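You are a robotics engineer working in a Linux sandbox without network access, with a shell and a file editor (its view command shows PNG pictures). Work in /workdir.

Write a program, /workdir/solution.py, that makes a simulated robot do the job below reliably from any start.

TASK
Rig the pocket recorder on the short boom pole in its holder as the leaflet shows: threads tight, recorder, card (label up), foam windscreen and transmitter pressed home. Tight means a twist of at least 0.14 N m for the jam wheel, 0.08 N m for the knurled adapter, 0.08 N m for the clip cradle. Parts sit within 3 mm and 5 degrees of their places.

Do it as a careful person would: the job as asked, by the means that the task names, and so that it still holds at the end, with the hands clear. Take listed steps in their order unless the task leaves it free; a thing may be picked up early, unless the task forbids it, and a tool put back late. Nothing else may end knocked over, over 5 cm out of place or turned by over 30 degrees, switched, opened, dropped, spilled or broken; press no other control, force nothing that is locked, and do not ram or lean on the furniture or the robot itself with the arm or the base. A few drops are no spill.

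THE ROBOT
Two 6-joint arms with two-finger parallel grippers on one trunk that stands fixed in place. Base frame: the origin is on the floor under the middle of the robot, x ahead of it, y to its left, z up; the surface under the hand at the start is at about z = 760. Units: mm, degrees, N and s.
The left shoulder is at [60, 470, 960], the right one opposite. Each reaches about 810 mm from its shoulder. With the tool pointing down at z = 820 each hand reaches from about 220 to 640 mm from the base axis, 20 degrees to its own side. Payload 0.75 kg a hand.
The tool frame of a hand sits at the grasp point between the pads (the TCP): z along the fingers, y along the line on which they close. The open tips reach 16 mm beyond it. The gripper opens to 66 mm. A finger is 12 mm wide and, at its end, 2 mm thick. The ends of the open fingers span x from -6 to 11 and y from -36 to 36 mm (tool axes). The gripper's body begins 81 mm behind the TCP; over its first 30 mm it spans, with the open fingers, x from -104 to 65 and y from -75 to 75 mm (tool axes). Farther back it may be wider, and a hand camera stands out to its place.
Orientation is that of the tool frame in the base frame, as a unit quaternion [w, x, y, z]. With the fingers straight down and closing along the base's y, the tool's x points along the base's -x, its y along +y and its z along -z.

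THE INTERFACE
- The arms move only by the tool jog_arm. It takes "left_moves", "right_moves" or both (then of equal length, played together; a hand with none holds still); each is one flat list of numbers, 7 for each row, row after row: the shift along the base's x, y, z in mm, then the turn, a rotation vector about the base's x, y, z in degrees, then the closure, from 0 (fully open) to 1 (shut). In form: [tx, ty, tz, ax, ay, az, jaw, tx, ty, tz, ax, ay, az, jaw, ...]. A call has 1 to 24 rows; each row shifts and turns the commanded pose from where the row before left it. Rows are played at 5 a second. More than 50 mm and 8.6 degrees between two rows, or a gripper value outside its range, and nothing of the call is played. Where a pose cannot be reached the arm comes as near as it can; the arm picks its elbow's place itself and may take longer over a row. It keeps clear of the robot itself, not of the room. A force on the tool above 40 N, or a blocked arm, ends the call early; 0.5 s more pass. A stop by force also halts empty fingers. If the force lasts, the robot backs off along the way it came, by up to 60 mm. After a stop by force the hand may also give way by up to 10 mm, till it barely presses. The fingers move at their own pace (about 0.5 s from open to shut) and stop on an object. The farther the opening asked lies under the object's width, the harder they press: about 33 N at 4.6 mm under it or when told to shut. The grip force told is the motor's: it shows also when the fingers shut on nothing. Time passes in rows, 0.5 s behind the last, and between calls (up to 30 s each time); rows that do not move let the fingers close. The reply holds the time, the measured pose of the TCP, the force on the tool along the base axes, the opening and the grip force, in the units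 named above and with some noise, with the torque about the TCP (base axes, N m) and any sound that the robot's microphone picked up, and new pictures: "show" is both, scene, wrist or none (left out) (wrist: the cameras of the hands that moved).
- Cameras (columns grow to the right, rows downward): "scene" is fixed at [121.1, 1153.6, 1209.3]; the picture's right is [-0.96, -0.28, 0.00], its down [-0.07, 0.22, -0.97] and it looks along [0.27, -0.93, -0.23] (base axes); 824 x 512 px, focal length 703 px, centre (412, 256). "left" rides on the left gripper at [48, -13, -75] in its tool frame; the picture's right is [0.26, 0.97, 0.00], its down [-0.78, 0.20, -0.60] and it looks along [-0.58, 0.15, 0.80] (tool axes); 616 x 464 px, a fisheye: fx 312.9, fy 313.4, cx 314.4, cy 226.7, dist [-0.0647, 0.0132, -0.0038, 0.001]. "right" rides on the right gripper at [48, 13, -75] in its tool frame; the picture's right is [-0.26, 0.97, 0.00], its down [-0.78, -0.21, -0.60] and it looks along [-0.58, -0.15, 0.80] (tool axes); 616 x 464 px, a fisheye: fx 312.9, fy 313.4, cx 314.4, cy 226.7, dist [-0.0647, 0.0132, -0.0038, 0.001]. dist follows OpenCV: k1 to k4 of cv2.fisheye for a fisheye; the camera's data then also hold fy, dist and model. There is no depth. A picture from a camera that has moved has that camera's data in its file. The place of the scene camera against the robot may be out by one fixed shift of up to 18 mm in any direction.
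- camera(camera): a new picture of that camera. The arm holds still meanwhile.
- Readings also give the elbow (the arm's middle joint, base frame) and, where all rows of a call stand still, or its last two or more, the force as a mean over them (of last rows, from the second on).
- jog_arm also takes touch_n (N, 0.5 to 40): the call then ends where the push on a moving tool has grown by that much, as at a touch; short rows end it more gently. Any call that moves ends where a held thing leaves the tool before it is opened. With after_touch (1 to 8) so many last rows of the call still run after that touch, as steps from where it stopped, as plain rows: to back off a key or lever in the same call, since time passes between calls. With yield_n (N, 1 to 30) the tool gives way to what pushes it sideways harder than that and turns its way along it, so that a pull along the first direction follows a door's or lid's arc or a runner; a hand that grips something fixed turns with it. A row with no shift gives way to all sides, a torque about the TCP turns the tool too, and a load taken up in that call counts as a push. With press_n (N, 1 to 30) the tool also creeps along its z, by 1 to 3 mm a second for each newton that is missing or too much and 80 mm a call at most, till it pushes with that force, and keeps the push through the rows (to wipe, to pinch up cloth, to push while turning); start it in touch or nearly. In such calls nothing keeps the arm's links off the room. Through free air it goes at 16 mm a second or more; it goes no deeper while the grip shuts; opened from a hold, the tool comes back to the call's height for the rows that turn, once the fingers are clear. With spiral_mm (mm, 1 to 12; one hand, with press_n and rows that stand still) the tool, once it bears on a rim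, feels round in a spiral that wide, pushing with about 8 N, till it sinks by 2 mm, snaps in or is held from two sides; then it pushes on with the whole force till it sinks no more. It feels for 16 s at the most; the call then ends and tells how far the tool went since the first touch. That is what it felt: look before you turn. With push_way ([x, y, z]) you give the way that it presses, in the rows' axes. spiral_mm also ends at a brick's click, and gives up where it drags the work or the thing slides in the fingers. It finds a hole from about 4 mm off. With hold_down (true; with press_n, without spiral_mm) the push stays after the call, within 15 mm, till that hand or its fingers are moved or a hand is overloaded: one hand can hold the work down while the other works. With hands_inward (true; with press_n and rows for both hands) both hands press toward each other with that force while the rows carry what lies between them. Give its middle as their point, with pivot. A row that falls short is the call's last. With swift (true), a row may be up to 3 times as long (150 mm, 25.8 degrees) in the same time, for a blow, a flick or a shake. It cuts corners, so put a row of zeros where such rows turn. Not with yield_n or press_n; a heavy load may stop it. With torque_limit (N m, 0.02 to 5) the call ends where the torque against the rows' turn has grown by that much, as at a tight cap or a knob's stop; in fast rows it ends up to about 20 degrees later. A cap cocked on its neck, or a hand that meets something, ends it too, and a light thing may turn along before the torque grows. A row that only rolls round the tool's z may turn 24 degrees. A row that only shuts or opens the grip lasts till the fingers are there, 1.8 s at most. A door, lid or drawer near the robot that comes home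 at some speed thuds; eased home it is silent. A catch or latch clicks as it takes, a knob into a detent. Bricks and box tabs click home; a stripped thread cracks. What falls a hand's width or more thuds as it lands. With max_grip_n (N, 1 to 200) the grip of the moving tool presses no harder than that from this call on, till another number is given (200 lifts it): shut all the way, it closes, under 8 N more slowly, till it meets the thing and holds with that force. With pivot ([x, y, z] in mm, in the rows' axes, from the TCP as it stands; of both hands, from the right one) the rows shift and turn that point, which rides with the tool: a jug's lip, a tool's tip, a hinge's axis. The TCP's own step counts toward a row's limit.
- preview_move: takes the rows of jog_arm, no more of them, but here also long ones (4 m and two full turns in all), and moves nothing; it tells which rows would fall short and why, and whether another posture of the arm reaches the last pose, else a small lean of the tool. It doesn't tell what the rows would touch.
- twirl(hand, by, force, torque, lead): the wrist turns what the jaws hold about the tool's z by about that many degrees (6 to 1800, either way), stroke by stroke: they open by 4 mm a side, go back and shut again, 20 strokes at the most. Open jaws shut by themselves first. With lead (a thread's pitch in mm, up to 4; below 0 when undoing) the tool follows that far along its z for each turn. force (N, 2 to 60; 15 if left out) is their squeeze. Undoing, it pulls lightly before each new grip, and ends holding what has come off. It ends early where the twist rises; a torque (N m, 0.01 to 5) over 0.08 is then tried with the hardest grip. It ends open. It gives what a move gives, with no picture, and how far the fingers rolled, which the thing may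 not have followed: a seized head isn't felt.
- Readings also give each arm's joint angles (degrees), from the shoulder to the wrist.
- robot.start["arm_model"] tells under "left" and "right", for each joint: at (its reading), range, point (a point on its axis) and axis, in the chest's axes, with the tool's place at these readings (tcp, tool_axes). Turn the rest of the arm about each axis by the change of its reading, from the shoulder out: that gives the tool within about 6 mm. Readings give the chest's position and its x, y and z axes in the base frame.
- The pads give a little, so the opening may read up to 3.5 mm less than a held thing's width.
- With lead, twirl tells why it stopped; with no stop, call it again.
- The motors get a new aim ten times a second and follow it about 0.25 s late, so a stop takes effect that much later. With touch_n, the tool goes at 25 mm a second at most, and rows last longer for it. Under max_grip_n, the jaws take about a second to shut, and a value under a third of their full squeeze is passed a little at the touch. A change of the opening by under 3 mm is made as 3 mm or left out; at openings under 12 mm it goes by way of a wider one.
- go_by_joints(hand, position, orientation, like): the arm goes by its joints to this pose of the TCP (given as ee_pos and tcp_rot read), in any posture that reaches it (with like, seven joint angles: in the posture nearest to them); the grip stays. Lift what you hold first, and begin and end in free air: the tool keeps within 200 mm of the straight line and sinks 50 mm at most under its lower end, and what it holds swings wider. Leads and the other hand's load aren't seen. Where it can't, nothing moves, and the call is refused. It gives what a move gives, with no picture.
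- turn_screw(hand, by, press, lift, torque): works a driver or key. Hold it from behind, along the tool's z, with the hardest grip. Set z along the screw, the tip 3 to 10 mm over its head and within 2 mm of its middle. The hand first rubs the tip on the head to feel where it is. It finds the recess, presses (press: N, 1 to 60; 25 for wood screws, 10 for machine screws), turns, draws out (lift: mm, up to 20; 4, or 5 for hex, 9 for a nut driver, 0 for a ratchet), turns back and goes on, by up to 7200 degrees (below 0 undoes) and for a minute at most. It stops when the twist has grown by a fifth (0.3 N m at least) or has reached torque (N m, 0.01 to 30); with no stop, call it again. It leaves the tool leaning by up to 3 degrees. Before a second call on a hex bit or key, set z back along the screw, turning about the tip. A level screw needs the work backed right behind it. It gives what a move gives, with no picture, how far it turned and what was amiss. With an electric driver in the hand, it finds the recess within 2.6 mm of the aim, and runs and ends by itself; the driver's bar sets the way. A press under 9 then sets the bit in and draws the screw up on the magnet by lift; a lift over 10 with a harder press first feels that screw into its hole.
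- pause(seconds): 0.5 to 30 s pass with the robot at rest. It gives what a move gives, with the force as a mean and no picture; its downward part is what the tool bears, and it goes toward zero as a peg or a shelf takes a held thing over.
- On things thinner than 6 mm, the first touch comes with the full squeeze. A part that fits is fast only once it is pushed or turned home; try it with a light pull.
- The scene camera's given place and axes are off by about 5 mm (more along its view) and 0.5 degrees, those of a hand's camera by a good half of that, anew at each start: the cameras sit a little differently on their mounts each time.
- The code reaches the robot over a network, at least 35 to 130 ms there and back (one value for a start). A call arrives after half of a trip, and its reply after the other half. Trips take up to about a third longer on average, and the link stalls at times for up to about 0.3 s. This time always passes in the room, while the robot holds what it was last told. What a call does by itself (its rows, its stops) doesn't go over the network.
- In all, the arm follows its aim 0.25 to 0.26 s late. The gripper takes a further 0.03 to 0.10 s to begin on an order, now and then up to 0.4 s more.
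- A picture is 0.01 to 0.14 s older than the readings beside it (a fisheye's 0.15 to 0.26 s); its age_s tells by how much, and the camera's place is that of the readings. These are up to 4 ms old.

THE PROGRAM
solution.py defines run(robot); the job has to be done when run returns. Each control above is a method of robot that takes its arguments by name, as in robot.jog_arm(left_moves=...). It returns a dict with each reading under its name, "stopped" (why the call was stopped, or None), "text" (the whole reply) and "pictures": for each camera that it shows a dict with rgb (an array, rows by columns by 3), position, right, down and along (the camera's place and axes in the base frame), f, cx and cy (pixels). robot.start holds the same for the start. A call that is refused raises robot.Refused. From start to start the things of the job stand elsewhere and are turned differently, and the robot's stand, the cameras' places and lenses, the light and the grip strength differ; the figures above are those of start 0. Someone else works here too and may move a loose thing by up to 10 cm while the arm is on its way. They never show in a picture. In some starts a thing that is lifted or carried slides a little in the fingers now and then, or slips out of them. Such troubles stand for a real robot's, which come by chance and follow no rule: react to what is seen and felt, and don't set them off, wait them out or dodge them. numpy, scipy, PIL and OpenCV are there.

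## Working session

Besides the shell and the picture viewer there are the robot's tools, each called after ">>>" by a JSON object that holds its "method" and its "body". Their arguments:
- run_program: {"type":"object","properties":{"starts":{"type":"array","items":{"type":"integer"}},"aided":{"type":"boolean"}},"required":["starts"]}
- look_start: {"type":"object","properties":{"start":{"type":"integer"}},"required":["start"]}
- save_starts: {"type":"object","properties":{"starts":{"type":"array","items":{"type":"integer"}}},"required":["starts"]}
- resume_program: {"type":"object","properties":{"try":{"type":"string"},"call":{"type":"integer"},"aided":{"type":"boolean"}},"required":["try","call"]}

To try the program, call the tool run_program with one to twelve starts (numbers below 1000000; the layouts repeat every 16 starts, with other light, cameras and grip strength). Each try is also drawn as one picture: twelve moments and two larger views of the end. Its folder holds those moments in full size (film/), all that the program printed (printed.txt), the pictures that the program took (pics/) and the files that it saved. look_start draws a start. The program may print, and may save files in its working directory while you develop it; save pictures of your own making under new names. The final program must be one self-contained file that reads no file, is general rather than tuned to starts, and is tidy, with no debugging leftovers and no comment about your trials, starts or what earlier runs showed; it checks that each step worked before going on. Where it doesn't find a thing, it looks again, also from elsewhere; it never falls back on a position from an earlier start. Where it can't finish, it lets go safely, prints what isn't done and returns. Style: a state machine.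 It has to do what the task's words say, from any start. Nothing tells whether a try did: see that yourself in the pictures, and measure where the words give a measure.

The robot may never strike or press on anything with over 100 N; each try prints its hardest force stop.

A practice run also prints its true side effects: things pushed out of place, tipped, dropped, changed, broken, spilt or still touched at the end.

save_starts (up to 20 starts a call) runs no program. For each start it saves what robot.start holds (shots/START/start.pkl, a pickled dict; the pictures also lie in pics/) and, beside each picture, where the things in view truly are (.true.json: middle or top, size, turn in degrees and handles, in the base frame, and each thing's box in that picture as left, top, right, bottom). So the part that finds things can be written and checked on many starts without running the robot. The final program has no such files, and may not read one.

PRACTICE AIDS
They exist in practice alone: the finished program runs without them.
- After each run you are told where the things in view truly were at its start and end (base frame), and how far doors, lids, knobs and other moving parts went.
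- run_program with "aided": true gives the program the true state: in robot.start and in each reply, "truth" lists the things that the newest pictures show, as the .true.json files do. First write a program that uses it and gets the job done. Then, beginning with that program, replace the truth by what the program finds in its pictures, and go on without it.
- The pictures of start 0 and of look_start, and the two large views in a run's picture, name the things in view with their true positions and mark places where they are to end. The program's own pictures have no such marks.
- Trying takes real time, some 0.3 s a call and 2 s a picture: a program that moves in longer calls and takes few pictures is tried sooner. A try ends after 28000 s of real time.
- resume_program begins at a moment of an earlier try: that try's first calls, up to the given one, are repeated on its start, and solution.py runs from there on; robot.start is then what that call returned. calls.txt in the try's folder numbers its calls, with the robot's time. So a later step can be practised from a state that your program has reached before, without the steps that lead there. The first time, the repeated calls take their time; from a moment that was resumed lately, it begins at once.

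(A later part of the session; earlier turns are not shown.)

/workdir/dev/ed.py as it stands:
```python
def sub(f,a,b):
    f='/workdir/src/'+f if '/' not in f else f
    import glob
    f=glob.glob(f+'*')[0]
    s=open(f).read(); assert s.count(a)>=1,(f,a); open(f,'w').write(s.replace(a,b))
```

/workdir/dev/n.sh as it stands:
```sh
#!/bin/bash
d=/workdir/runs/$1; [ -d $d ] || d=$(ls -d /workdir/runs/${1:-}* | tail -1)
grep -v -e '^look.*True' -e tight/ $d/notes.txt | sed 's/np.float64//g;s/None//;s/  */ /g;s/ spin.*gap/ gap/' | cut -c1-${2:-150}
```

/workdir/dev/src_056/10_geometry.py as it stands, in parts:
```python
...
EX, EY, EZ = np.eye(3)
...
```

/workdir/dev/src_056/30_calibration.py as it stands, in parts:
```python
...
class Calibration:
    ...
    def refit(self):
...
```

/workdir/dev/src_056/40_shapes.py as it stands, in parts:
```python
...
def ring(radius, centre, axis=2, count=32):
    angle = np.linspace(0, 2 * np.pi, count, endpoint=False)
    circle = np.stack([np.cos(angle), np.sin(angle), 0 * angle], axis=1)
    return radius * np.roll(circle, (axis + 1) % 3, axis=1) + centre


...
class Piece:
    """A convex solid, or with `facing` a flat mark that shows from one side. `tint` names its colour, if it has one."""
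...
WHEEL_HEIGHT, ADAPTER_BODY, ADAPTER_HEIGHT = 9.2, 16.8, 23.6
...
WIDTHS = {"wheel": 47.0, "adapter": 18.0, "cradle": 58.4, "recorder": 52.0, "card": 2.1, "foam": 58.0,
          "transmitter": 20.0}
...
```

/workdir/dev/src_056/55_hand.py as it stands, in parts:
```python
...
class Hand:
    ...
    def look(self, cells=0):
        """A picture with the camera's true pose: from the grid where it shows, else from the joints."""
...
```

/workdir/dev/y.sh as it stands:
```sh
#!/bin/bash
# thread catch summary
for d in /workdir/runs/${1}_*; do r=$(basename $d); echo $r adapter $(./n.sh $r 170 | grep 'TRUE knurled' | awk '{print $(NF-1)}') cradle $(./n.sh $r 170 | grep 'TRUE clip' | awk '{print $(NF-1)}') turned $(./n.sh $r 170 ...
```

View /workdir/pics/a.png

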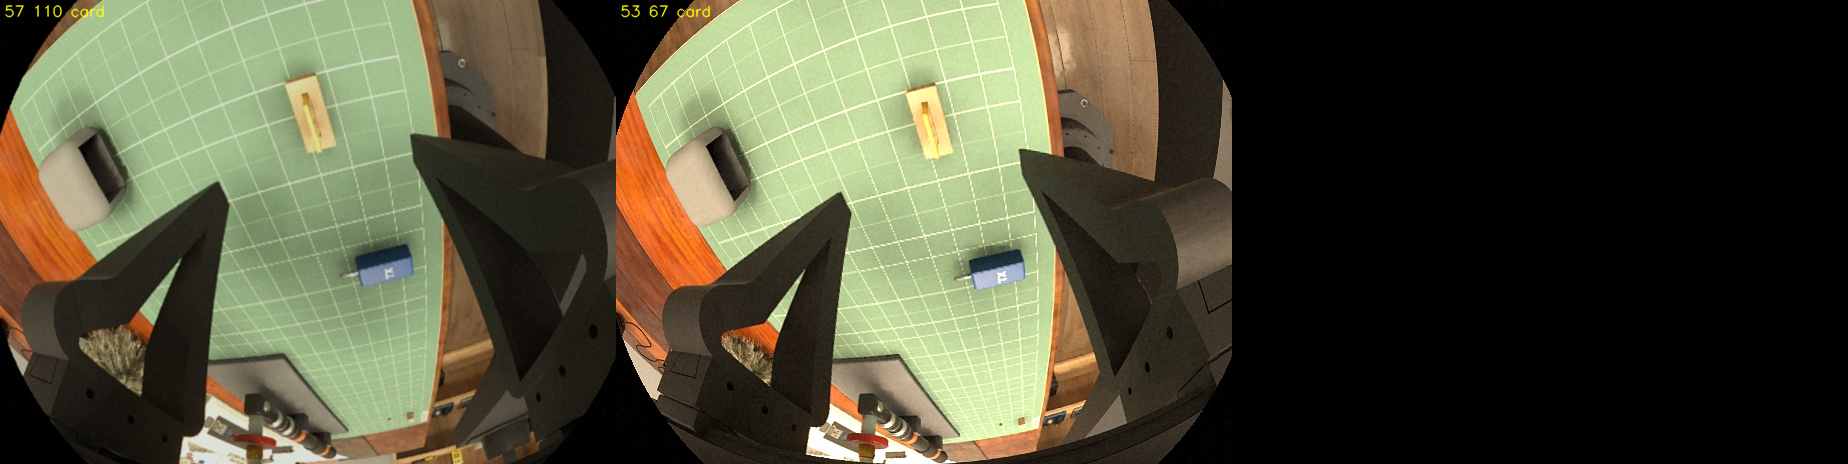

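```bash
cd /workdir/dev; cat ed.py; grep -n "searches\|slides" rec.py; cat > e.py <<'E'
from ed import sub
sub('40','''Piece(ring(4.8, (0, 0, 0)), "dark", -EZ), Piece(ring(8.9, (0, 0, ADAPTER_BODY)), "brass", EZ)],''',
'''Piece(ring(4.8, (0, 0, 0)), "dark", -EZ), Piece(ring(8.9, (0, 0, ADAPTER_BODY)), "glaring yellow", EZ)],''')
sub('60','def refit(self, name, pictures, shift=3.0, yaw=6.0):','def refit(self, name, pictures, shift=3.0, yaw=6.0, least=0.35):')
sub('60','if fit.quality < 0.35 or fit.seen < 0.25:','if fit.quality < least or fit.seen < 0.7 * least:')
sub('70','self.holds, self.slides = {}, dict.fromkeys(WIDTHS, 0)','self.holds, self.slides, self.doubts = {}, dict.fromkeys(WIDTHS, 0), dict.fromkeys(WIDTHS, 0)')
sub('70','''        """Close the fingers on a part where a last picture shows it."""''','''        """Close the fingers on a part where a last picture shows it. A part that was doubted there, and then
        found again, may just show poorly."""''')
sub('70','''        if not self.refit(name, [hand.look()]):
''','''        if not self.refit(name, [hand.look()], least=max(0.2, 0.35 - 0.05 * self.doubts[name])):
            self.doubts[name] += 1
''')
sub('90','TRIES = 6','TRIES = 10')
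E
python e.py; sed -n 60,130p rec.py
```

```text
def sub(f,a,b):
    f='/workdir/src/'+f if '/' not in f else f
    import glob
    f=glob.glob(f+'*')[0]
    s=open(f).read(); assert s.count(a)>=1,(f,a); open(f,'w').write(s.replace(a,b))
105:    return dict(fur_side=B.fur_side, board=B.board, parts=B.parts, fixtures=B.fixtures, out=B.out, to_turn=B.to_turn, fitted=B.fitted, pressed=B.pressed, snapped=B.snapped, pops=B.pops, jostled=B.jostled, upset=B.upset, searches=B.searches, slides=B.slides, stop_yaw=B.stop_yaw, holds={k: (h.side, g) for k, (h, g) in B.holds.items()}, extra=getattr(B, 'extra', {}),
131:    B.fitted, B.slides, B.stop_yaw = s.get('fitted', set()), s['slides'], s['stop_yaw']
135:    B.upset, B.searches = s.get('upset', set()), s.get('searches', dict.fromkeys(WIDTHS, 0))
            e['rgb'] = cv2.imencode('.png', e['rgb'])[1].tobytes()
    pickle.dump(LOG, open('log.pkl', 'wb'))
    pickle.dump(READS, open('reads.pkl', 'wb'))


_run = run


def experiment(robot):
    ROBOT.append(robot)
    if 'STATE' in globals():
        B = restore(robot, STATE)
        B.__class__ = Rigger
        print('stuck', work(B, B.extra['state']))
        for side in list(B.out): B.park(B.hands[side])
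    else:
        _run(robot)


ROBOT, TW = [], []


def enter_state(B, state):
    B.extra = dict(state=state)
    if CALLS[0] and 'truth' in ROBOT[0].start:
        r = ROBOT[0].camera(camera=list(B.out)[0])
        for t in r.get('truth', []):
            if t['name'] in [NAMES[k] for k in NAMES if k in PREVIOUS[0] or (k == 'adapter' and 'tighten the cradle' == PREVIOUS[0]) or (k == 'cradle' and 'press' in PREVIOUS[0])]: note('   TRUE', t['name'], t['centre'], t['yaw'], t['tilt'])
    PREVIOUS[0] = state
    checkpoint(B, state)


PREVIOUS = ['']


def run(robot):
    try:
        experiment(Counted(robot))
    except Exception:
        note(traceback.format_exc())
        print(traceback.format_exc()[-600:])
    dump()


def state_of(B):
    return dict(fur_side=B.fur_side, board=B.board, parts=B.parts, fixtures=B.fixtures, out=B.out, to_turn=B.to_turn, fitted=B.fitted, pressed=B.pressed, snapped=B.snapped, pops=B.pops, jostled=B.jostled, upset=B.upset, searches=B.searches, slides=B.slides, stop_yaw=B.stop_yaw, holds={k: (h.side, g) for k, (h, g) in B.holds.items()}, extra=getattr(B, 'extra', {}),
                hands={s: {k: v for k, v in h.__dict__.items() if k not in ('robot', 'reply', 'calibration', 'kinematics')}
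                       | dict(cal={k: v for k, v in h.calibration.__dict__.items() if k != 'kinematics'}, kin=h.kinematics.__dict__)
                       for s, h in B.hands.items()})


def checkpoint(B, tag=''):
    pickle.dump(state_of(B), open('state_%d.pkl' % CALLS[0], 'wb'))
    note('CHECKPOINT', CALLS[0], tag)


def restore(robot, text):
    import base64, zlib
    s = pickle.loads(zlib.decompress(base64.b64decode(text)))
    B = Bench.__new__(Bench)
    B.board, B.parts, B.fixtures, B.out, B.extra = s['board'], s['parts'], s['fixtures'], s['out'], s['extra']
    B.random, B.hands, B.pictures = np.random.default_rng(1), {}, []
    for side, d in s['hands'].items():
        h = B.hands[side] = Hand.__new__(Hand)
        h.kinematics = Kinematics.__new__(Kinematics)
        h.kinematics.__dict__.update(d.pop('kin'))
        h.calibration = Calibration.__new__(Calibration)
        h.calibration.__dict__.update(d.pop('cal'), kinematics=h.kinematics)
        h.__dict__.update(d, robot=robot)
    CALLS[0] = RESUMED_AT
    B.to_turn = s.get('to_turn', {'wheel': 1380.0})
```

```bash
cd /workdir/dev; ./n.sh 057_start100 200 | sed -n '/tighten the cradle/,$p' | head -90
```

```text
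CHECKPOINT 791 tighten the cradle
height cradle [ 76.5 0.9 116.9] 119.4 0.61
crank right lean 25 left 1419.3632642316345
crank 804 1419 20.0 2.0 5.5 -1.8 [-5.5 -6.5 -1. ]
crank 824 1106 13.1 2.0 3.7 -1.1 [-4. -6.1 -0.8]
crank 854 634 19.0 2.0 -3.3 2.4 [6. 7.3 0.4]
crank 878 259 17.7 2.0 -1.3 3.5 [7.6 9. 0.5]
crank 879 241 14.5 2.0 -1.4 3.2 [6.7 7.5 0.5]
crank 883 190 12.5 2.0 3.6 0.5 [ 6.4 7.2 -0.6]
crank 897 1 0.6 2.0 -0.9 0.2 [-17. -18.3 5. ]
crank 898 0 -0.0 4.5 -1.1 0.2 [-10. -6.1 4.3]
crank 899 0 0.1 7.0 -1.1 0.1 [-13.9 -8.8 0.8]
crank 900 0 0.2 9.5 -0.9 0.2 [-17.6 -11. -0.2]
height cradle [ 76. 0.9 113.4] 177.5 0.52
 TRUE knurled adapter [439.0, -49.0, 878.0] 165.0 0
 TRUE clip cradle [439.0, -47.0, 902.0] 178.0 0
CHECKPOINT 910 set in the recorder
find recorder 241 (array([ 50.8, -170.4, 0. ]), array([0., 0., 1.]), 0.73, 'TRUTH [ -7.8 -11.3 0.2] tilt 0/0')
plan recorder right grip [ 0. -0.3 -1. ] [ 0. -1. 0.3] 52.0 direct 
refit recorder [-0.3 -0.2 0.1 -0.6 0.2 -0.1] 0.86 0.98 TRUTH [ -7.6 -11.4 0.1] tilt 0/0
take recorder [ 1.5 0. 0.6 -0.3 0.1 0.4] [ 0.2 -0.2 -1.6]
inspect recorder [-0.4 -0.2 0.2 0. 0.3 0.1] 0.79 0.91 51.4 TRUTH [ -8.2 -11.4 0.4] tilt 0/0
inspect recorder [ 0. 0. -0. 0.1 -0.1 0. ] 0.72 0.91 51.4 TRUTH [ 0.7 -12.1 1. ] tilt 0/0
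inspect recorder [ 0. 0. -0. 0. -0. -0.] 0.72 0.91 51.4 TRUTH [ 0.6 -12.5 1.1] tilt 0/1
inspect recorder [ 0.2 0.1 -0.1 0.1 -0.3 0.1] 0.73 0.91 51.4 TRUTH [ 0. -12.8 0.8] tilt 1/1
near 945 [-0.5 0.7 20.6 0.6 -0.7 0.1] F [-0.3 0.7 -1.7] 51.4
enter 0 0 946 [-0.4 0.6 16.7 0.7 -1. 0.1] F [-3.9 -2.4 -1.3] 51.4
enter 0 0 947 [-0.8 0.5 16.7 0.7 -0.9 0. ] F [-1.3 -1.7 -2.2] 51.4
enter 0.6 0 948 [-1. 0. 16.1 0.6 -0.8 0. ] F [ 2.8 2.7 -1.4] 51.4
enter 2 0 949 [ 0.3 1.5 14.9 0.9 -1.2 0.2] F [-1.1 -0.6 -1.1] 51.4
enter 2 0 950 [-0.1 3.9 2.6 1. -0.5 -0.3] F [ 8.5 7.1 -2. ] 51.4
inspect recorder [-0.2 -0.1 0.1 -0.2 0.3 -0.1] 0.75 0.91 51.4 TRUTH [ -0.1 -13. 0.8] tilt 0/1
 TRUE pocket recorder [438.0, -62.0, 921.0] 177.0 1
CHECKPOINT 953 press the recorder home
lined 957 [-0.8 -0.6 3. -0.8 -0.3 -0. ] F [0.6 1.8 0.5] 51.4
lined 958 [-0.4 -0.6 2.8 -0.8 -0.4 -0. ] F [ 2.2 3.5 -1.8] 51.4
press 1 959 1.5 [-1.2 -0.5 0. ] F [1.4 0.8 6.4] 51.4
press 1 960 1.7 [-1.1 -0.4 0. ] F [-5. -3.4 -0.5] 51.4
press 3.8 961 1.6 [-1. -0.6 0. ] F [-0.5 -0.3 6.6] 51.4
press 6.6 962 1.4 [-1. -0.7 0. ] F [-5.1 -4. 8.4] 51.4
press 9.4 963 1.4 [-1.2 -1. 0. ] F [-5. -4.3 11.4] 51.4
press 12.2 964 1.2 [-1.1 -1. 0. ] F [ 2.8 2.6 16.4] 51.4
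press 15 965 1.2 [-1.1 -0.9 0. ] F [ 3.7 3.7 20.1] 51.4
 call 966 jog_arm ['heard: snap']
press 17.8 966 0.4 [-1.2 -1.2 0. ] F [-5.6 -5.1 22.2] 51.4
recorder [-0.7 -0.9 -0.1 0.1 0.3 -0. ] 177.3 0.67 stack [76.5 0.6] 0.61
 TRUE clip cradle [439.0, -47.0, 902.0] 178.0 0
 TRUE pocket recorder [439.0, -58.0, 918.0] 177.0 0
CHECKPOINT 976 set in the card
find card 237 (array([ -75.3, -281.1, 2.2]), array([-0., 0., 1.]), 0.58, 'TRUTH [-1.3 -1.1 0.2] tilt 0/0')
squarely 0.77
front 0.0
squarely 0.51
front 0.7238095238095238
plan card right grip [ 0. 0. -1.] [-1. 0. -0.] 2.1 direct 
refit card [-0. 0.1 -0.1 0.1 -0. 1.1] 0.69 1.0 TRUTH [-1.4 -1.2 0.1] tilt 0/0
take card [ 0.9 1.9 2. 0.7 -0.3 -0.4] [-2.5 -1.8 0.8]
inspect card [ 0.9 0.1 0.1 -0.1 -0.4 -0.1] 0.76 0.34 0.9 TRUTH [-0.6 -1.1 -0.2] tilt 1/1
inspect card [-0.4 0. -0. 0.2 -0.1 0.2] 0.96 0.36 0.9 TRUTH [0.5 0.5 0.6] tilt 90/91
sight [ 0.6 -0.1 0.5 -0. -0. 0. ] 0.48 0.51
inspect card [ 0.1 -0.1 -0. -0.2 0. -0. ] 0.57 0.34 0.9 TRUTH [-0.1 0.5 0.9] tilt 90/91
sight [ 0.9 -0.1 0.1 -0.1 -0. -0. ] 0.53 0.46
inspect card [-0.2 0.2 -0. 0.2 -0. 0.1] 0.75 0.36 0.9 TRUTH [0.8 0. 0.8] tilt 90/91
sight [ 0.4 -0.2 -0.1 -0. -0. -0. ] 0.52 0.45
near 1021 [-1.2 0.8 28. 0.4 0.7 0. ] F [-0.4 2. -0.3] 0.9
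enter 0 0 1022 [-0.2 0.4 22.4 0.4 0.8 -0. ] F [-1.2 0.8 0. ] 0.9
enter 0 0 1023 [ 1.5 -1.4 22.1 -0.1 0.3 -0.1] F [-0.8 -0.6 -1. ] 0.9
enter 0.45 0 1024 [-0.1 -0.9 22.2 -0. 0.7 -0.1] F [-0.7 -1.4 -0.7] 0.9
enter 1.5 0 1025 [ 0.7 -0. 21. 0.2 0.6 -0.1] F [-1.7 0.1 -0.4] 0.9
enter 1.5 0 1026 [ 0.8 -0. 18.1 -0.2 0.1 -0.1] F [-3.5 -2.2 1.5] 0.9
inspect card [-0. -0.1 0.1 -0. 0.2 0. ] 0.91 0.14 0.9 TRUTH [0.5 0. 0.8] tilt 89/90
 TRUE recorder card [400.0, -80.0, 919.0] 88.0 90
CHECKPOINT 1029 press the card home
press 0.75 1030 14.3 [-0. -0.5 -0.3] F [-2.7 -3.8 1.7] 0.9
press 0.75 1031 11.4 [-0. -0.3 -0.1] F [-2.5 -4.5 2.3] 0.9
press 0.75 1032 7.8 [-0. -0.4 -0.1] F [-3.4 -5. 3.1] 0.9
press 0.75 1033 6.4 [-0. -0.7 0. ] F [-4. -3.2 3.3] 0.9
press 0.75 1034 6.0 [-0. -0.4 0.3] F [-3.2 -1. 0. ] 0.9
press 1.75 1035 4.6 [-0. -0.5 -0.2] F [-4.9 -3.4 -0.5] 0.9
press 1.75 1036 1.8 [-0. -0.7 -0.3] F [-4.8 -2.5 2.3] 0.9
press 1.75 1037 0.4 [-0. -0.8 0.1] F [-5.1 -4.7 2.7] 0.9
press 1.75 1038 0.3 [-0. -0.7 0. ] F [-3.4 1.8 -0.2] 0.9
press 2.75 1039 -0.1 [-0. -0.6 0.2] F [-2.5 4. -0.3] 0.9
press 3.75 1040 -1.2 [-0. -0.3 0.1] F [-4.3 -0.4 -0.5] 0.9
press 3.75 1041 -1.5 [-0. -0.4 0.1] F [-6.6 -0.4 0.2] 0.9
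 call 1042 jog_arm ['heard: snap']
press 4.75 1042 -1.9 [-0. -0.5 0. ] F [-8.1 -0.9 -1.1] 0.9
recorder [-0.1 -0.6 0.4 -0.1 0.2 0. ] 178.3 0.7 stack [76.3 0.9] 0.47
fit card [-0.4 0.2 0.2 -0.2 -0.2 0.4] 0.58
 TRUE clip cradle [440.0, -47.0, 902.0] 179.0 0
```

```bash
cd /workdir/src; cat 80_rigging.py
```

```text
# ----------------------------------------------------------------------------------------------------------------------
# The threads
# ----------------------------------------------------------------------------------------------------------------------
class Thread:
    """Heights of a part's lower face: on the screw's end, where the thread begins, and when it is tight."""

    def __init__(self, rim, home, turns, pitch):
        self.rim, self.home, self.pitch = rim, home, pitch
        self.entry = home + turns * pitch


ADAPTER_HOME = STUD_SHOULDER + WHEEL_HEIGHT
THREADS = {"wheel": Thread(STUD_TOP, STUD_SHOULDER, 4, 1.59),
           "adapter": Thread(STUD_TOP, ADAPTER_HOME, 3, 1.59),
           "cradle": Thread(ADAPTER_HOME + ADAPTER_HEIGHT + 0.3, ADAPTER_HOME + ADAPTER_BODY, 4, 1.27)}
TWISTS = {"wheel": 0.25, "adapter": 0.12}
CRADLE_YAW, FIRST_TURN, STROKE_STEP = 180.0, 60.0, 7.5
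CRANK_SPOT, CRANK_BITE, CRANK_FORCE = np.array([35.0, -37.0, CRADLE_FLOOR + 15.0]), 7.0, 9.5


class Screwer(Handler):
    def __init__(self, robot):
        super().__init__(robot)
        self.to_turn, self.stop_yaw = {}, CRADLE_YAW

    def on_stud(self, height, yaw=0.0, offset=(0.0, 0.0)):
        return flat(*(self.parts["stud"][:2, 3] + offset), height, yaw)

    def fit_near(self, pictures, pieces, frame, spread, covers=()):
        """A fit from the expected place; if that is poor, the best of fits from other places and turns."""
        fit = Fit(pictures, pieces, frame, spread, (14, 10, 7, 5, 3, 2, 2), covers)
        if fit.quality < 0.45:
            guesses = [shifted(frame, shift) for shift in corners(np.arange(-24, 25, 8), np.arange(-24, 25, 8), (0,))]
            guesses += [swung(frame, self.parts["stud"][:3, 3], yaw * EZ) for yaw in range(10, 360, 10)]
            other = max((Fit(pictures, pieces, guess, spread, (14, 10, 7, 5, 3, 2, 2), covers) for guess in guesses),
                        key=lambda other: other.quality)
            if other.quality > fit.quality + 0.1:
                return other
        return fit

    def move_stud(self, place):
        shift = np.r_[place[:2], 0.0] - self.on_stud(0.0)[:3, 3]
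        for name in ("holder", "stud", *self.to_turn):
            self.parts[name] = shifted(self.parts[name], shift)

    def fit_stack(self, pictures, below, covers=()):
        """A fit of the stud with the parts that are tight on it."""
        pieces = SHAPES["stud"][1::2] if "adapter" in below else SHAPES["stud"]
        for name in below:
            pieces = pieces + moved(SHAPES[name], pose(THREADS[name].home * EZ))
        return self.fit_near(pictures, pieces, self.on_stud(0.0), loose((3.0, 3.0, 0.5), (0.1, 0.1, 0.5)), covers)

    def measure_stud(self, below):
        """Find the stud's axis from close by. False if the stud is not seen."""
        pictures = []
        for _ in range(3):
            pictures = self.views(self.on_stud(98.0)[:3, 3], 140.0, 2, pictures, elevation=35.0, without=("stud", *below))
            fit = self.fit_stack(pictures, below)
            note('stud', fit.frame[:3, 3], round(fit.quality, 2))
            if fit.quality > 0.3:
                self.move_stud(fit.frame[:3, 3])
                return True
        return False

    def stands_pull(self, hand, highest):
        """Pull the load upward, harder if that decides nothing. True if it stays down, but for what the arm gives."""
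        low = hand.part[2, 3]
        for pull in (7.0, 11.0):
            hand.plunge(shifted(hand.tool, pull * EZ), hand.seat[:3, 3], EZ)
            height = hand.part[2, 3]
            self.inspect(hand)
            height = min(height, hand.part[2, 3])
            sh(hand, 'pulled')
            if hand.force[2] < -4.5 or height > low + 2.5:
                break
        return height < min(low + np.clip(-0.3 * hand.force[2], 0.0, 2.0) + 1.0, highest)

    def start_thread(self, name):
        """Set a part on the screw's end and turn it till a light pull shows that it has caught. A part comes tight
        at the yaw where it caught, so the cradle has to catch at once if it is to end along the pole."""
        thread = THREADS[name]
        self.to_turn.pop(name, None)
        below = list(THREADS)[:list(THREADS).index(name)]
        if not self.measure_stud(below) and name not in self.upset:
            raise Trouble("the stud was not seen")
        steps = ((thread.rim + 25.0, 0.0), (thread.rim, 0.0), (thread.entry, FIRST_TURN / 2), (thread.entry, FIRST_TURN))
        yaws = [CRADLE_YAW] if name == "cradle" else np.arange(0.0, 360.0, 15.0)
        hand, way = self.fetch(name, np.array([[self.on_stud(z, yaw - turned) for z, turned in steps] for yaw in yaws]))

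        def at(height, turned=0.0, offset=(0.0, 0.0)):
            return self.on_stud(height, yaw_of(way[0]) - turned, offset) @ inverse(hand.seat)

        def wind(start, end, offset):
            low = max(thread.entry, hand.part[2, 3] - 2.0) - 1.5
            turning = [at(low, turned, offset) for turned in np.r_[start, np.linspace(start, end, 12)]]
            hand.follow(hand.joints(np.array(turning)), free=False, strain=hand.strain(hand.seat[:3, 3], -3.5 * EZ))

        def find_screw(offset):
            for circles in ((), (2.4,), (2.4, 3.6)):
                hand.plunge(at(first - 1.5, 0.0, offset), hand.seat[:3, 3], -EZ, circles)
                self.inspect(hand)
                sh(hand, 'plunged')
                if hand.part[2, 3] < (first + 1.0 if circles else thread.rim - 2.5):
                    break
            return hand.part[:2, 3] - self.parts["stud"][:2, 3]

        def sink(offset):
            for _ in range(4 * (first > thread.entry)):
                hand.push(at(thread.entry, 0.0, offset), hand.seat[:3, 3], -EZ, 1.0, lead=3.0)
                sh(hand, 'sunk')
                if hand.part[2, 3] < thread.entry + 1.0:
                    break
            for _ in range(2):
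                hand.push(at(thread.entry, 0.0, offset), hand.seat[:3, 3], -EZ, 4.0)
                sh(hand, 'seated')

        first, misses = max(thread.entry, thread.rim - 2.5), 0
        self.travel(hand, hand.calibration.joints(at(thread.rim + 18.0)))
        for attempt in range(9):
            offset = self.random.normal(0.0, min(0.3 * attempt, 1.2), 2)
            self.inspect(hand, carried=True)
            hand.slide(at(thread.rim + 6.0), 4.0)
            hand.settle(at(thread.rim + 3.5, 0.0, offset), hand.seat[:3, 3], across=0.5, along=1.5)
            sh(hand, 'over')
            offset = find_screw(offset)
            on_screw = hand.part[2, 3] < thread.rim + min(0.3 + 0.6 * attempt, 2.0) and norm(offset) < 4.0
            misses = 0 if on_screw else misses + 1
            if on_screw:
                sink(offset)
                trial = 10.0 if name == "cradle" and attempt < 7 else FIRST_TURN
                wind(0.0, trial, offset)
                sh(hand, 'turned')
                if self.stands_pull(hand, thread.entry + 3.5):
                    wind(trial, FIRST_TURN, offset)
                    self.move_stud(self.on_stud(0.0, 0.0, 0.5 * offset)[:3, 3])
                    self.to_turn[name] = 360.0 * (thread.entry - thread.home) / thread.pitch - FIRST_TURN
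                    self.release(hand)
                    self.parts[name] = self.on_stud(thread.entry, yaw_of(self.parts[name]))
                    return
            hand.slide(shifted(hand.tool, (thread.rim + 10.0 - hand.part[2, 3]) * EZ), 4.0)
            hand.slide(at(thread.rim + 12.0))
            if misses == 4:
                raise Slid("the %s does not find the screw" % name)
        raise Trouble("the %s did not catch its thread" % name)

    def measure_height(self, name):
        """Look at a part on the stud from the side, and tell how far it stands over its seat."""
        frame, pictures = self.parts[name], []
        for _ in range(2):
            pictures = self.views(apply(frame, middle_of(name)), 150.0, 2, pictures, elevation=35.0,
                                  without=("stud", *THREADS))
            fit = self.fit_near(pictures, SHAPES[name], frame, loose(3.0, (0.3, 0.3, 8.0)))
            note('height', name, fit.frame[:3, 3], round(yaw_of(fit.frame), 1), round(fit.quality, 2))
            if fit.quality > 0.3:
                self.move_stud(fit.frame[:3, 3])
                self.parts[name] = flat(*fit.frame[:3, 3], yaw_of(fit.frame))
                return fit.frame[2, 3] - THREADS[name].home
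        raise Lost("the %s was not seen on the stud" % name)

    def sweep(self, name):
        """The hand and the tool frames of the best clockwise stroke round a part that is down on the stud."""
        azimuths = -STROKE_STEP * np.arange(48 + 20)
        boxes, best = self.boxes(name, "stud"), (-np.inf, None, None)
        centre = self.on_stud(THREADS[name].home)
        for hand in self.hands.values():
            for lean, spin, _ in corners(np.arange(0, 56, 5), (0, 180), (0,)):
                turns = tool_turns(azimuths, lean, spin)
                tools = centre @ (pinches(4.6 * EZ, turns, 6.5) if name == "wheel" else ring_grips(turns, 1.5, ADAPTER_BODY))
                ease = self.ease(hand, np.stack([tools[:-1], tools[1:]], axis=1), WIDTHS[name] + 13.0, boxes)
                q = hand.calibration.joints(tools)
                ease[np.abs(np.diff(q, axis=0)).max(axis=1) > 20.0] = -np.inf
                for count in (20, 16, 12, 8, 6):
                    worst = np.lib.stride_tricks.sliding_window_view(ease, count).min(axis=1)
                    for first in np.argsort(-worst)[:6]:
                        score = worst[first] + 0.1 * count - lean / 30.0
                        entry = np.array([tools[first] @ pose((0.0, 0.0, -40.0)), tools[first]])
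                        if score > best[0] and np.isfinite(self.ease(hand, entry[None], OPEN, boxes)[0]):
                            best = (score, hand, tools[first:first + count + 1])
        if best[1] is None:
            raise Trouble("no hand can turn the " + name)
        return best[1:]

    def stroke(self, hand, name, tools, friction):
        """Turn the gripped part along a stroke, in short steps where its seat may be near. True once it is tight."""
        index = firm = 0
        while index < len(tools) - 1:
            part = tools[index + 1:index + (7 if self.to_turn[name] > 150.0 and not firm else 2)]
            if not hand.follow(hand.joints(part), free=False) or not hand.holds(name, WIDTHS[name]):
                raise Trouble("the fingers lost the " + name)
            index, self.to_turn[name] = index + len(part), self.to_turn[name] - STROKE_STEP * len(part)
            if hand.twist - friction > TWISTS[name]:
                hand.wait(3)
            firm = firm + 1 if hand.twist - friction > TWISTS[name] else 0
            TW.append(hand.twist - friction)
            if firm == (1 if name == "wheel" else 3):
                return True
        return False

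    def run_down(self, name):
        """Turn wheel or adapter stroke by stroke, till it stands a twist well over the one asked."""
        thread, pad, wide = THREADS[name], np.array([PAD, 0.0, 10.0]), WIDTHS[name] + 13.0
        self.measure_height(name)
        hand, stroke = self.sweep(name)

        def tools():
            rise = thread.pitch * max(0.0, self.to_turn[name]) / 360.0
            return shifted(stroke, rise * (1.0 if name == "wheel" else 0.5) * EZ)

        note('sweep', name, hand.side, len(stroke) - 1, 'lean', round(180 - tilt_of(stroke[0])))
        self.travel(hand, hand.calibration.joints(tools()[0] @ pose((0.0, 0.0, -40.0))), wide)
        hand.look()
        hand.slide(tools()[0], 6.0)
        friction = []
        for part in np.array_split(tools()[1:], 6):
            hand.follow(hand.joints(part))
            friction.append(hand.twist)
        note('friction', np.array2string(np.array(friction), precision=2))
        tight = False
        while not tight:
            if self.to_turn[name] < -720.0:
                self.to_turn[name] = 0.0
                raise Trouble("the %s did not come tight" % name)
            hand.follow(hand.joints(tools()[-2::-1]))
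            hand.settle(tools()[0], pad, across=1.0, along=1.2)
            hand.grip(0.0, 13.0 if name == "wheel" else 200.0)
            tight = self.stroke(hand, name, tools(), np.median(friction))
            note('stroke', CALLS[0], round(self.to_turn[name]), (100 * np.array(TW)).round().astype(int), hand.gap, TW.clear())
            hand.relax()
            hand.grip(wide)
        self.parts[name] = self.on_stud(thread.home)
        self.withdraw(hand)
        if self.measure_height(name) > 1.3:
            raise Trouble("the %s is not down on its seat" % name)

    def crank_grip(self, riders):
        """The hand and its orientation with which the shut finger tips best go round the stud."""
        azimuth, lean, spin = corners(np.arange(-90, 91, 15), np.arange(0, 51, 5), (0, 180)).T
        turns = tool_turns(azimuth, lean, spin)
        spots = [apply(self.on_stud(THREADS["cradle"].entry, yaw), CRANK_SPOT) for yaw in range(0, 360, 30)]
        tools = pinches(np.array(spots + [spots[-1] + 30.0 * EZ]), turns[:, None], CRANK_BITE)
        boxes = self.boxes("stud", *THREADS, *riders)
        scores = {side: self.ease(hand, tools, 0.0, boxes) - lean / 20.0 - spin / 900.0 for side, hand in self.hands.items()}
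        side = max(scores, key=lambda side: scores[side].max())
        if not np.isfinite(scores[side].max()):
            raise Trouble("no hand can turn the cradle")
        return self.hands[side], turns[scores[side].argmax()]

    def cradle_to_turn(self):
        """The count of what the cradle has still to turn, corrected by how it was last seen."""
        self.to_turn["cradle"] += wrap(yaw_of(self.parts["cradle"]) - self.stop_yaw - self.to_turn["cradle"])
        return self.to_turn["cradle"]

    def crank(self, riders):
        """Drive the cradle round with the shut finger tips against the outside of a wing, till it stands a firm push."""
        def place(left):
            return self.on_stud(thread.home + thread.pitch * max(0.0, left) / 360.0, self.stop_yaw + left)

        def at(left, shift=np.zeros(3)):
            return pinches(apply(place(left), CRANK_SPOT + shift), rotation, CRANK_BITE)

        thread, tip = THREADS["cradle"], np.array([PAD, 0.0, TIP - CRANK_BITE])
        self.free_hands()
        hand, rotation = self.crank_grip(riders)
        left, outward = self.cradle_to_turn() + 40.0, unit(CRANK_SPOT * (1, 1, 0))
        note('crank', hand.side, 'lean', round(180 - tilt_of(pose(rotation=rotation))), 'left', left)
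        self.travel(hand, hand.calibration.joints(at(left, 30.0 * EZ)), 0.0)
        hand.look()
        hand.settle(at(left, 18.0 * EZ), tip, across=1.5)
        hand.slide(at(left), 5.0)
        force, crept, trim = 2.0, 0.0, np.zeros(3)
        while force <= CRANK_FORCE:
            if left < -500.0:
                raise Lost("the cradle did not come tight")
            ahead = left - np.array([0.5, 1.0]) * (2.0 if force > 2.0 else 12.0 if left > 20.0 else 7.0)
            push = -force * about(2, self.stop_yaw + ahead + 15.0)[:, :, 0]
            hand.follow(hand.joints(np.array([at(angle, trim) for angle in ahead])), free=False, rest=int(force > 2.0),
                        strain=hand.strain(tip, push))
            spot = apply(inverse(place(left)) @ hand.tool, tip)
            gone = math.degrees(np.angle(complex(*CRANK_SPOT[:2]) / complex(*spot[:2])))
            missed = (norm(CRANK_SPOT[:2]) - norm(spot[:2])) * outward + (CRANK_SPOT[2] - spot[2]) * EZ
            trim = np.clip(0.8 * trim + 0.4 * missed, -3.0, 3.0)
            if force > 2.0 or gone < 3.0 or norm(missed) > 3.5: note('crank', CALLS[0], round(left), round(gone, 1), force, round(missed @ outward, 1), round(missed[2], 1), hand.force)
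            left, crept = left - gone, crept + gone
            self.to_turn["cradle"] = min(left, self.to_turn["cradle"])
            if gone > (3.0 if force == 2.0 else 6.0) or crept > 15.0:
                force, crept = 2.0, 0.0
            elif force == 2.0 or gone < 1.5:
                force += 2.5
        hand.relax()
        hand.slide(at(left + 20.0), 4.0)
        hand.slide(shifted(hand.tool, 30.0 * EZ))
        change = place(self.to_turn["cradle"]) @ inverse(self.parts["cradle"])
        for name in riders:
            self.parts[name] = change @ self.parts[name]

    def tighten_cradle(self):
        """The cradle is tight when it stands the push after all its turns, down on the adapter."""
        self.measure_height("cradle")
        self.crank(("cradle",))
        height, left = self.measure_height("cradle"), self.cradle_to_turn()
        if height > 3.0 or (left > 20.0 and (height > 0.8 or abs(wrap(left)) > 20.0)):
            raise Trouble("the cradle is not at its stop")
        self.stop_yaw, self.to_turn["cradle"] = yaw_of(self.parts["cradle"]), 0.0
        self.parts["cradle"][2, 3] = THREADS["cradle"].home
```

```bash
cd /workdir/dev; ./y.sh 057; ./y.sh 056; ./n.sh 057_start100 200 | sed -n '/start the cradle/,/tighten the cradle/p' | tail -32;  ./n.sh 057_start100 200 | tail -12
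```

```text
057_start100 adapter -30.0 106.0 165.0 165.0 cradle -12.0 92.0 -119.0 120.0 178.0 178.0 179.0 179.0 179.0 turned 7
057_start101 adapter -31.0 13.0 13.0 cradle 119.0 -179.0 -179.0 -179.0 -179.0 -179.0 turned 4
057_start102 adapter 128.0 -175.0 -175.0 cradle 120.0 -180.0 -180.0 -180.0 -179.0 -178.0 turned 3
057_start103 adapter 69.0 69.0 69.0 69.0 69.0 cradle turned 1
057_start104 adapter 65.0 131.0 131.0 cradle 120.0 180.0 180.0 180.0 180.0 180.0 turned 3
057_start105 adapter 87.0 144.0 144.0 cradle 120.0 180.0 180.0 180.0 180.0 -180.0 turned 3
057_start106 adapter 107.0 164.0 164.0 cradle 4.0 120.0 180.0 180.0 -180.0 180.0 -180.0 turned 3
057_start107 adapter 133.0 -175.0 -175.0 cradle 120.0 -180.0 -180.0 -179.0 -179.0 -179.0 turned 3
057_start108 adapter 110.0 167.0 167.0 cradle 120.0 -180.0 -171.0 -176.0 -179.0 -179.0 -179.0 -179.0 turned 3
057_start109 adapter 115.0 171.0 171.0 cradle 121.0 179.0 179.0 180.0 179.0 179.0 turned 3
057_start110 adapter -177.0 59.0 114.0 114.0 cradle 122.0 -111.0 121.0 -179.0 -179.0 -179.0 -179.0 -179.0 turned 3
057_start99 adapter -139.0 -83.0 -83.0 cradle 120.0 180.0 180.0 180.0 -180.0 -179.0 turned 3
056_start87 adapter -1.0 58.0 58.0 cradle 120.0 -180.0 -180.0 -180.0 -180.0 -179.0 turned 3
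056_start88 adapter -150.0 135.0 -165.0 -165.0 cradle 123.0 180.0 180.0 180.0 180.0 180.0 turned 4
056_start89 adapter 78.0 136.0 136.0 cradle 119.0 180.0 180.0 180.0 180.0 -180.0 turned 3
056_start90 adapter 111.0 168.0 168.0 cradle 120.0 -180.0 -180.0 -180.0 -180.0 -179.0 turned 4
056_start91 adapter 131.0 -177.0 -177.0 cradle 120.0 -180.0 -180.0 -180.0 -180.0 -180.0 turned 3
056_start92 adapter 114.0 170.0 170.0 cradle 120.0 -180.0 -180.0 -180.0 -179.0 -180.0 -179.0 turned 3
056_start93 adapter 116.0 174.0 174.0 cradle 120.0 -180.0 -180.0 -180.0 -180.0 -180.0 turned 3
056_start94 adapter -16.0 46.0 46.0 cradle 120.0 -180.0 -180.0 -179.0 -179.0 -179.0 turned 4
056_start95 adapter 95.0 152.0 152.0 cradle -109.0 121.0 -180.0 -180.0 -178.0 -179.0 -180.0 turned 3
056_start96 adapter -146.0 -89.0 -89.0 cradle 120.0 180.0 180.0 -179.0 -179.0 180.0 180.0 turned 3
056_start97 adapter 126.0 -176.0 -176.0 cradle 120.0 180.0 180.0 180.0 180.0 -178.0 turned 3
056_start98 adapter 2.0 46.0 46.0 cradle 171.0 118.0 -179.0 -178.0 -178.0 -178.0 -178.0 turned 8
plunged c 714 part [ 75.5 1.4 118.8] tilt 0.5 yaw -179.5 F [-2.7 -2. 0.6] gap 57.8
inspect cradle [ 0.3 2.7 1.7 4.8 -0.5 -0.4] 0.79 0.69 57.8 TRUTH [-0.4 1.5 0.4] tilt 5/5
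plunged c 717 part [ 75.4 -0.1 119.7] tilt 5.6 yaw 179.6 F [1.2 1.3 1.4] gap 57.8
seated c 718 part [ 74.9 0.8 117.6] tilt 0.1 yaw 179.8 F [6.2 5.5 1.2] gap 57.8
seated c 719 part [ 75. 0.8 117.7] tilt 0.2 yaw 180.0 F [-2.5 -1.7 5. ] gap 57.8
turned c 720 part [ 75.7 1.4 117.4] tilt 0.3 yaw 170.0 F [4.3 2.4 2.9] gap 57.8
inspect cradle [ 0. 0.1 0.3 0.1 -0.1 0.1] 0.78 0.69 57.8 TRUTH [-0.5 -0.5 0.3] tilt 0/0
pulled c 723 part [ 76. 1. 123.8] tilt 0.3 yaw 170.0 F [ 0.7 0.8 -4.1] gap 57.8
inspect cradle [-0.1 0. -0.1 0.1 0.3 -0. ] 0.8 0.69 57.8 TRUTH [-0.4 -0.2 -0.1] tilt 0/1
TROUBLE 727 start the cradle the cradle has slid in the fingers 
inspect cradle [ 0.2 -0.2 0.3 -0.4 -0.7 0.1] 0.74 0.68 57.8 TRUTH [-0.6 -0.4 0.7] tilt 19/20
 TRUE clip cradle [347.0, -132.0, 791.0] -119.0 21
CHECKPOINT 743 start the cradle
stud [75.4 0.1 0.2] 0.56
find cradle 240 (array([ -9.2, -87. , 2.8]), array([0. , 0.3, 0.9]), 0.77, 'TRUTH [-0.6 -0.7 0.2] tilt 20/21')
plan cradle right grip [ 0. -0.4 -0.9] [-0. 0.9 -0.4] 58.4 direct 
refit cradle [ 0.2 0.4 0.6 0.2 -0. 0.2] 0.85 0.83 TRUTH [-0.5 -0.9 0.8] tilt 20/21
take cradle [-0.9 1.2 0.2 0. 0.1 0.1] [ 0.9 -0.2 2.1]
inspect cradle [ 0.2 -0.4 0.7 0.8 0.4 0. ] 0.81 0.66 57.8 TRUTH [-1.5 0.3 1. ] tilt 21/21
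inspect cradle [-0. 0.1 -0. -0.2 0.2 -0. ] 0.73 0.66 57.8 TRUTH [-0.5 0.3 2.2] tilt 0/1
over c 774 part [ 75.1 0.2 123.2] tilt 0.4 yaw -179.8 F [-3.8 -2.9 -1.7] gap 57.8
inspect cradle [-0.4 1.6 -1.6 -1.2 0.2 0.2] 0.78 0.66 57.8 TRUTH [-0.2 -1.2 1.1] tilt 1/0
plunged c 777 part [ 78. 0. 118.9] tilt 1.1 yaw -179.8 F [-5.4 -5.2 4.6] gap 57.8
inspect cradle [ 0.2 -0. 0.4 1. 0.3 -0.5] 0.77 0.66 57.8 TRUTH [-0.4 -1. 1.2] tilt 0/0
plunged c 780 part [ 75.6 -0.1 117.1] tilt 0.3 yaw 179.6 F [-4. -5. 5.5] gap 57.8
seated c 781 part [ 75.7 -0.1 117. ] tilt 0.2 yaw 179.7 F [1.1 0.8 9.9] gap 57.8
seated c 782 part [ 75.6 -0.1 117. ] tilt 0.3 yaw 179.6 F [1.6 0.6 9.4] gap 57.8
turned c 783 part [ 75.7 0.1 117.1] tilt 0.3 yaw 170.0 F [2.9 2.6 6.4] gap 57.8
inspect cradle [-0.1 0.3 -0.1 -0.4 0.1 -0.1] 0.76 0.66 57.8 TRUTH [-0.2 -1.7 0.9] tilt 0/0
pulled c 786 part [ 75.6 -0.4 117. ] tilt 0.6 yaw 169.8 F [ 3.8 4.9 -5.1] gap 57.8
 TRUE clip cradle [441.0, -48.0, 907.0] 120.0 0
CHECKPOINT 791 tighten the cradle
 TRUE clip cradle [440.0, -47.0, 902.0] 179.0 0
 TRUE plug-in transmitter [442.0, 10.0, 922.0] 179.0 90
CHECKPOINT 1223 leave the rig tight
crank right lean 25 left 40.96165804296925
crank 1229 41 14.4 2.0 4.0 -2.6 [-3.1 -5.5 -0.4]
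crank 1230 27 13.7 2.0 4.4 -2.0 [-3.4 -6.1 -0.6]
crank 1232 4 4.7 2.0 -3.3 -1.4 [-13. -15.6 4.2]
crank 1233 0 0.7 2.0 -3.4 -1.3 [-18.4 -18. 5.7]
crank 1234 -1 -0.3 4.5 -3.5 -1.3 [-12.5 -8.7 4.6]
crank 1235 -1 0.1 7.0 -3.4 -1.2 [-15.8 -9.3 2.8]
crank 1236 -1 0.6 9.5 -3.5 -1.0 [-17. -7.4 4.4]
recorder [-0.1 -1.4 0.4 0.2 -0.5 0. ] 177.3 0.61 stack [76.9 0.4] 0.52
```

```bash
cd /workdir/dev; ./n.sh 057_start108 200 | sed -n '/set in the card/,/set on the foam/p' | head -150
```

```text
CHECKPOINT 764 set in the card
crank right lean 10 left 49.80624803270291
crank 773 20 12.5 2.0 2.6 -2.7 [-7.5 -7.3 1.7]
crank 774 8 1.2 2.0 2.6 -2.4 [-16. -12.5 5. ]
crank 775 7 0.0 4.5 2.7 -2.3 [-10.7 -7.7 6.7]
crank 776 7 0.1 7.0 2.5 -2.2 [-14.4 -9.9 4.2]
crank 777 7 0.3 9.5 2.7 -2.1 [-17.3 -13.6 5.2]
recorder [-0.9 -0.5 -0.1 -0.1 0.1 0. ] -179.9 0.58 stack [77.1 1.3] 0.63
find card 240 (array([ -75.6, -281.1, 2.5]), array([-0., -0., 1.]), 0.57, 'TRUTH [-1.4 -1.1 0.5] tilt 0/0')
squarely 0.76
front 0.0
squarely 0.72
front 0.7047619047619048
plan card right grip [ 0. 0. -1.] [-1. 0. -0.] 2.1 direct 
refit card [-0. -0. -0.1 -0.3 -0.1 0. ] 0.72 1.0 TRUTH [-1.5 -1.2 0.1] tilt 0/0
take card [-0.1 -0.1 0.2 0. 0.2 0.5] [0.2 0.7 1.9]
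inspect card [ 0.9 0.6 -0.1 -0.1 -0. -0.2] 0.66 0.42 0.9 TRUTH [-1. -1.1 0.4] tilt 0/1
inspect card [-0.5 -0. -0.2 0.1 -0.3 0. ] 0.92 0.42 0.9 TRUTH [-0.1 0.5 1.1] tilt 90/90
sight [ 1.4 -0.1 0.5 -0. -0. -0. ] 0.43 0.59
inspect card [-0.3 0.2 -0.2 0. 0. 0. ] 0.87 0.43 0.9 TRUTH [-0.3 0.9 0.8] tilt 90/91
sight [ 0.5 0.4 0.2 -0. -0. 0. ] 0.44 0.49
inspect card [ 0.3 -0.2 -0.1 -0.4 -0.4 0. ] 0.78 0.42 0.9 TRUTH [-0. 1.1 0.4] tilt 89/90
sight [ 0.1 -0. 0.1 0. -0. 0. ] 0.49 0.48
near 825 [-0.9 0.6 27.4 -0.8 -0.7 -0. ] F [ 0.2 1.7 -0.6] 0.9
enter 0 0 826 [ 0.2 -0.2 23.5 -1.6 -2.3 -0.4] F [-1.1 -1.4 -1.4] 0.9
enter 0 0 827 [ 0.3 -0.4 23.3 -1.6 -2.4 -0.4] F [ 0.6 0.9 -0.6] 0.9
enter 0.45 0 828 [-0.3 -0.1 23.3 -1.6 -2.2 -0.4] F [-0.5 1. -2. ] 0.9
enter 1.5 0 829 [ 0.5 -0.2 23.3 -1.6 -2.5 -0.4] F [-0.6 -0.6 -0.5] 0.9
enter 1.5 1 830 [ 2. 0.3 22.9 -1.5 -2.8 0. ] F [-1.6 -1.5 2.1] 0.9
enter 1.5 2 831 [ 0.7 -0.5 22.5 -1.7 -2.5 -0.4] F [ 0.4 0.9 -1.3] 0.9
enter 2.1 1 832 [ 2. -0.2 21.5 -1.6 -2.6 -0.1] F [-0.1 0.7 -0.2] 0.9
enter 2.1 1 833 [ 2.7 -1.4 20.5 0.1 -0.1 -0. ] F [-3.7 0.4 4. ] 0.9
enter 2.1 1 834 [ 2.8 -1.4 19.2 -0. -0.3 0.1] F [-9.8 -4.3 0.4] 0.9
inspect card [ 1. -0.1 0. 0.1 -0.7 0.3] 0.88 0.16 0.9 TRUTH [ 0.3 -0.7 1. ] tilt 90/92
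 TRUE recorder card [453.0, -234.0, 918.0] 91.0 91
CHECKPOINT 837 press the card home
press 0.75 838 17.1 [ 0. 0.2 -0.4] F [ 1.2 2.9 -3.2] 0.9
press 0.75 839 13.8 [ 0. -0.4 -1. ] F [-2.6 -2.9 0.2] 0.9
press 0.75 840 9.7 [ 0. -0.7 -0.5] F [-3.7 -1.8 2.4] 0.9
press 0.75 841 5.9 [ 0. -0.7 -0.6] F [-2.3 1.1 -4.8] 0.9
press 0.75 842 3.5 [ 0. -1.1 -0.6] F [-5.4 -1.8 -1.2] 0.9
press 0.75 843 2.5 [ 0. -0.9 -0.4] F [-9.8 -4.6 3.7] 0.9
press 0.75 844 2.3 [ 0. -0.9 -0.4] F [-8.5 -2.9 1.1] 0.9
press 1.75 845 2.1 [ 0. -0.8 -0.4] F [-10.3 -3.7 1. ] 0.9
press 2.75 846 1.8 [ 0. -1. -0.7] F [-7.6 0.1 0.3] 0.9
press 3.75 847 1.6 [ 0. -0.9 -0.7] F [-8.5 -0.3 -0.2] 0.9
press 4.75 848 1.2 [ 0. -0.8 -0.6] F [-11.3 -2.1 0.2] 0.9
press 5.75 849 0.8 [ 0. -0.9 -0.7] F [-10. -1.7 0.6] 0.9
press 6.75 850 0.7 [ 0. -0.7 -0.6] F [-8.7 -0.9 1. ] 0.9
recorder [ 0.6 -1.5 0.1 -0.4 0.3 0. ] -175.8 0.58 stack [78.2 0. ] 0.48
fit card [-0.5 0.2 5.1 -0.3 -1.1 -1.1] 0.68
TROUBLE 866 press the card home the card is not home 
 TRUE clip cradle [491.0, -197.0, 902.0] -176.0 0
 TRUE recorder card [469.0, -233.0, 919.0] 92.0 90
CHECKPOINT 871 set in the card
crank right lean 10 left 44.692904586406826
crank 881 8 0.9 2.0 2.1 -2.4 [-17.3 -14.7 5.9]
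crank 882 7 -0.0 4.5 1.9 -2.4 [-12.8 -11.7 4.8]
crank 883 7 0.2 7.0 2.0 -2.3 [-16.7 -11.3 4.9]
crank 884 7 0.3 9.5 2.1 -2.3 [-13.3 -9.8 5.3]
recorder [-0.4 -0.2 0.5 0.2 -0.4 0. ] -179.8 0.55 stack [77.5 1. ] 0.47
 TRUE recorder card [468.0, -232.0, 919.0] 89.0 90
CHECKPOINT 894 press the card home
recorder [-0.8 -0.4 -0.1 -0.2 0.2 0. ] -179.6 0.61 stack [77.8 1.8] 0.49
fit card [-0.1 0.6 5.5 0. -0.8 -0.1] 0.86
touch right [1. 0. 0.] [-0. 0. 1.] 5.699964599610395
refit card [ 0.3 -0. 0.4 0.2 0.1 -0.5] 0.7 0.52 TRUTH [-0.7 0.7 0.8] tilt 90/90
touched [ 4.2 0.9 -0.7 -0.1 -0.5 1.3] [-0.7 -1.3 0.2]
touched [ 4.2 0.3 -1.2 -0.1 -0.4 1.2] [-0.8 -2. 1.7]
press 0.75 915 8.0 [-0. 1. 1.4] F [0.1 1.1 2.6] 0.0
press 0.75 916 5.6 [ 0. -2.4 -0.9] F [-4.3 -0.9 -4.4] 0.0
press 0.75 917 4.3 [ 0. -4.6 -1.4] F [-5. -2.2 -0.1] 0.0
press 0.75 918 3.2 [ 0. -4.6 -2.2] F [-2.5 0.9 1.3] 0.0
recorder [-0.6 -1. 0.1 -0.1 -0.1 -0. ] -179.6 0.57 stack [77.3 0.4] 0.59
fit card [-0.7 0.1 1.6 0.1 -0.2 -0.5] 0.84
TROUBLE 933 press the card home the card is not home 
 TRUE clip cradle [491.0, -197.0, 902.0] -179.0 0
 TRUE recorder card [471.0, -232.0, 919.0] 90.0 90
CHECKPOINT 938 set in the card
 TRUE recorder card [471.0, -232.0, 919.0] 90.0 90
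CHECKPOINT 939 press the card home
recorder [-0.5 -1.2 0.4 -0. 0.1 0. ] -179.6 0.58 stack [77.7 0.8] 0.44
fit card [ 0.2 -0.1 1.6 0.2 -0.3 -0.6] 0.82
touch right [1. 0. 0.] [-0. 0. 1.] 5.149873889812455
refit card [ 0.2 -0. 0.6 0.1 0.1 -0.3] 0.63 0.49 TRUTH [-0.3 0.4 0.7] tilt 90/90
touched [ 0.8 0.8 1. -0.4 -1.3 2.4] [-2.9 -1. -1.4]
touched [ 0.7 -0. -0.7 0.1 -0.8 2.2] [-0.5 1.2 -1.7]
press 0.75 959 2.3 [ 0. -0.6 1.8] F [-1.5 2.2 3. ] 0.0
 call 960 jog_arm ['heard: snap']
press 1.75 960 1.0 [ 0. -0.8 -0.5] F [-3.5 -1.3 -3.2] 0.0
recorder [-0.2 -0.5 0.5 -0. -0.4 -0. ] -179.6 0.6 stack [77.4 0.9] 0.45
fit card [-0.4 0.5 -0.3 -0.2 0. 0.6] 0.84
 TRUE clip cradle [491.0, -197.0, 902.0] -179.0 0
 TRUE recorder card [473.0, -232.0, 919.0] 90.0 90
CHECKPOINT 975 set on the foam
```

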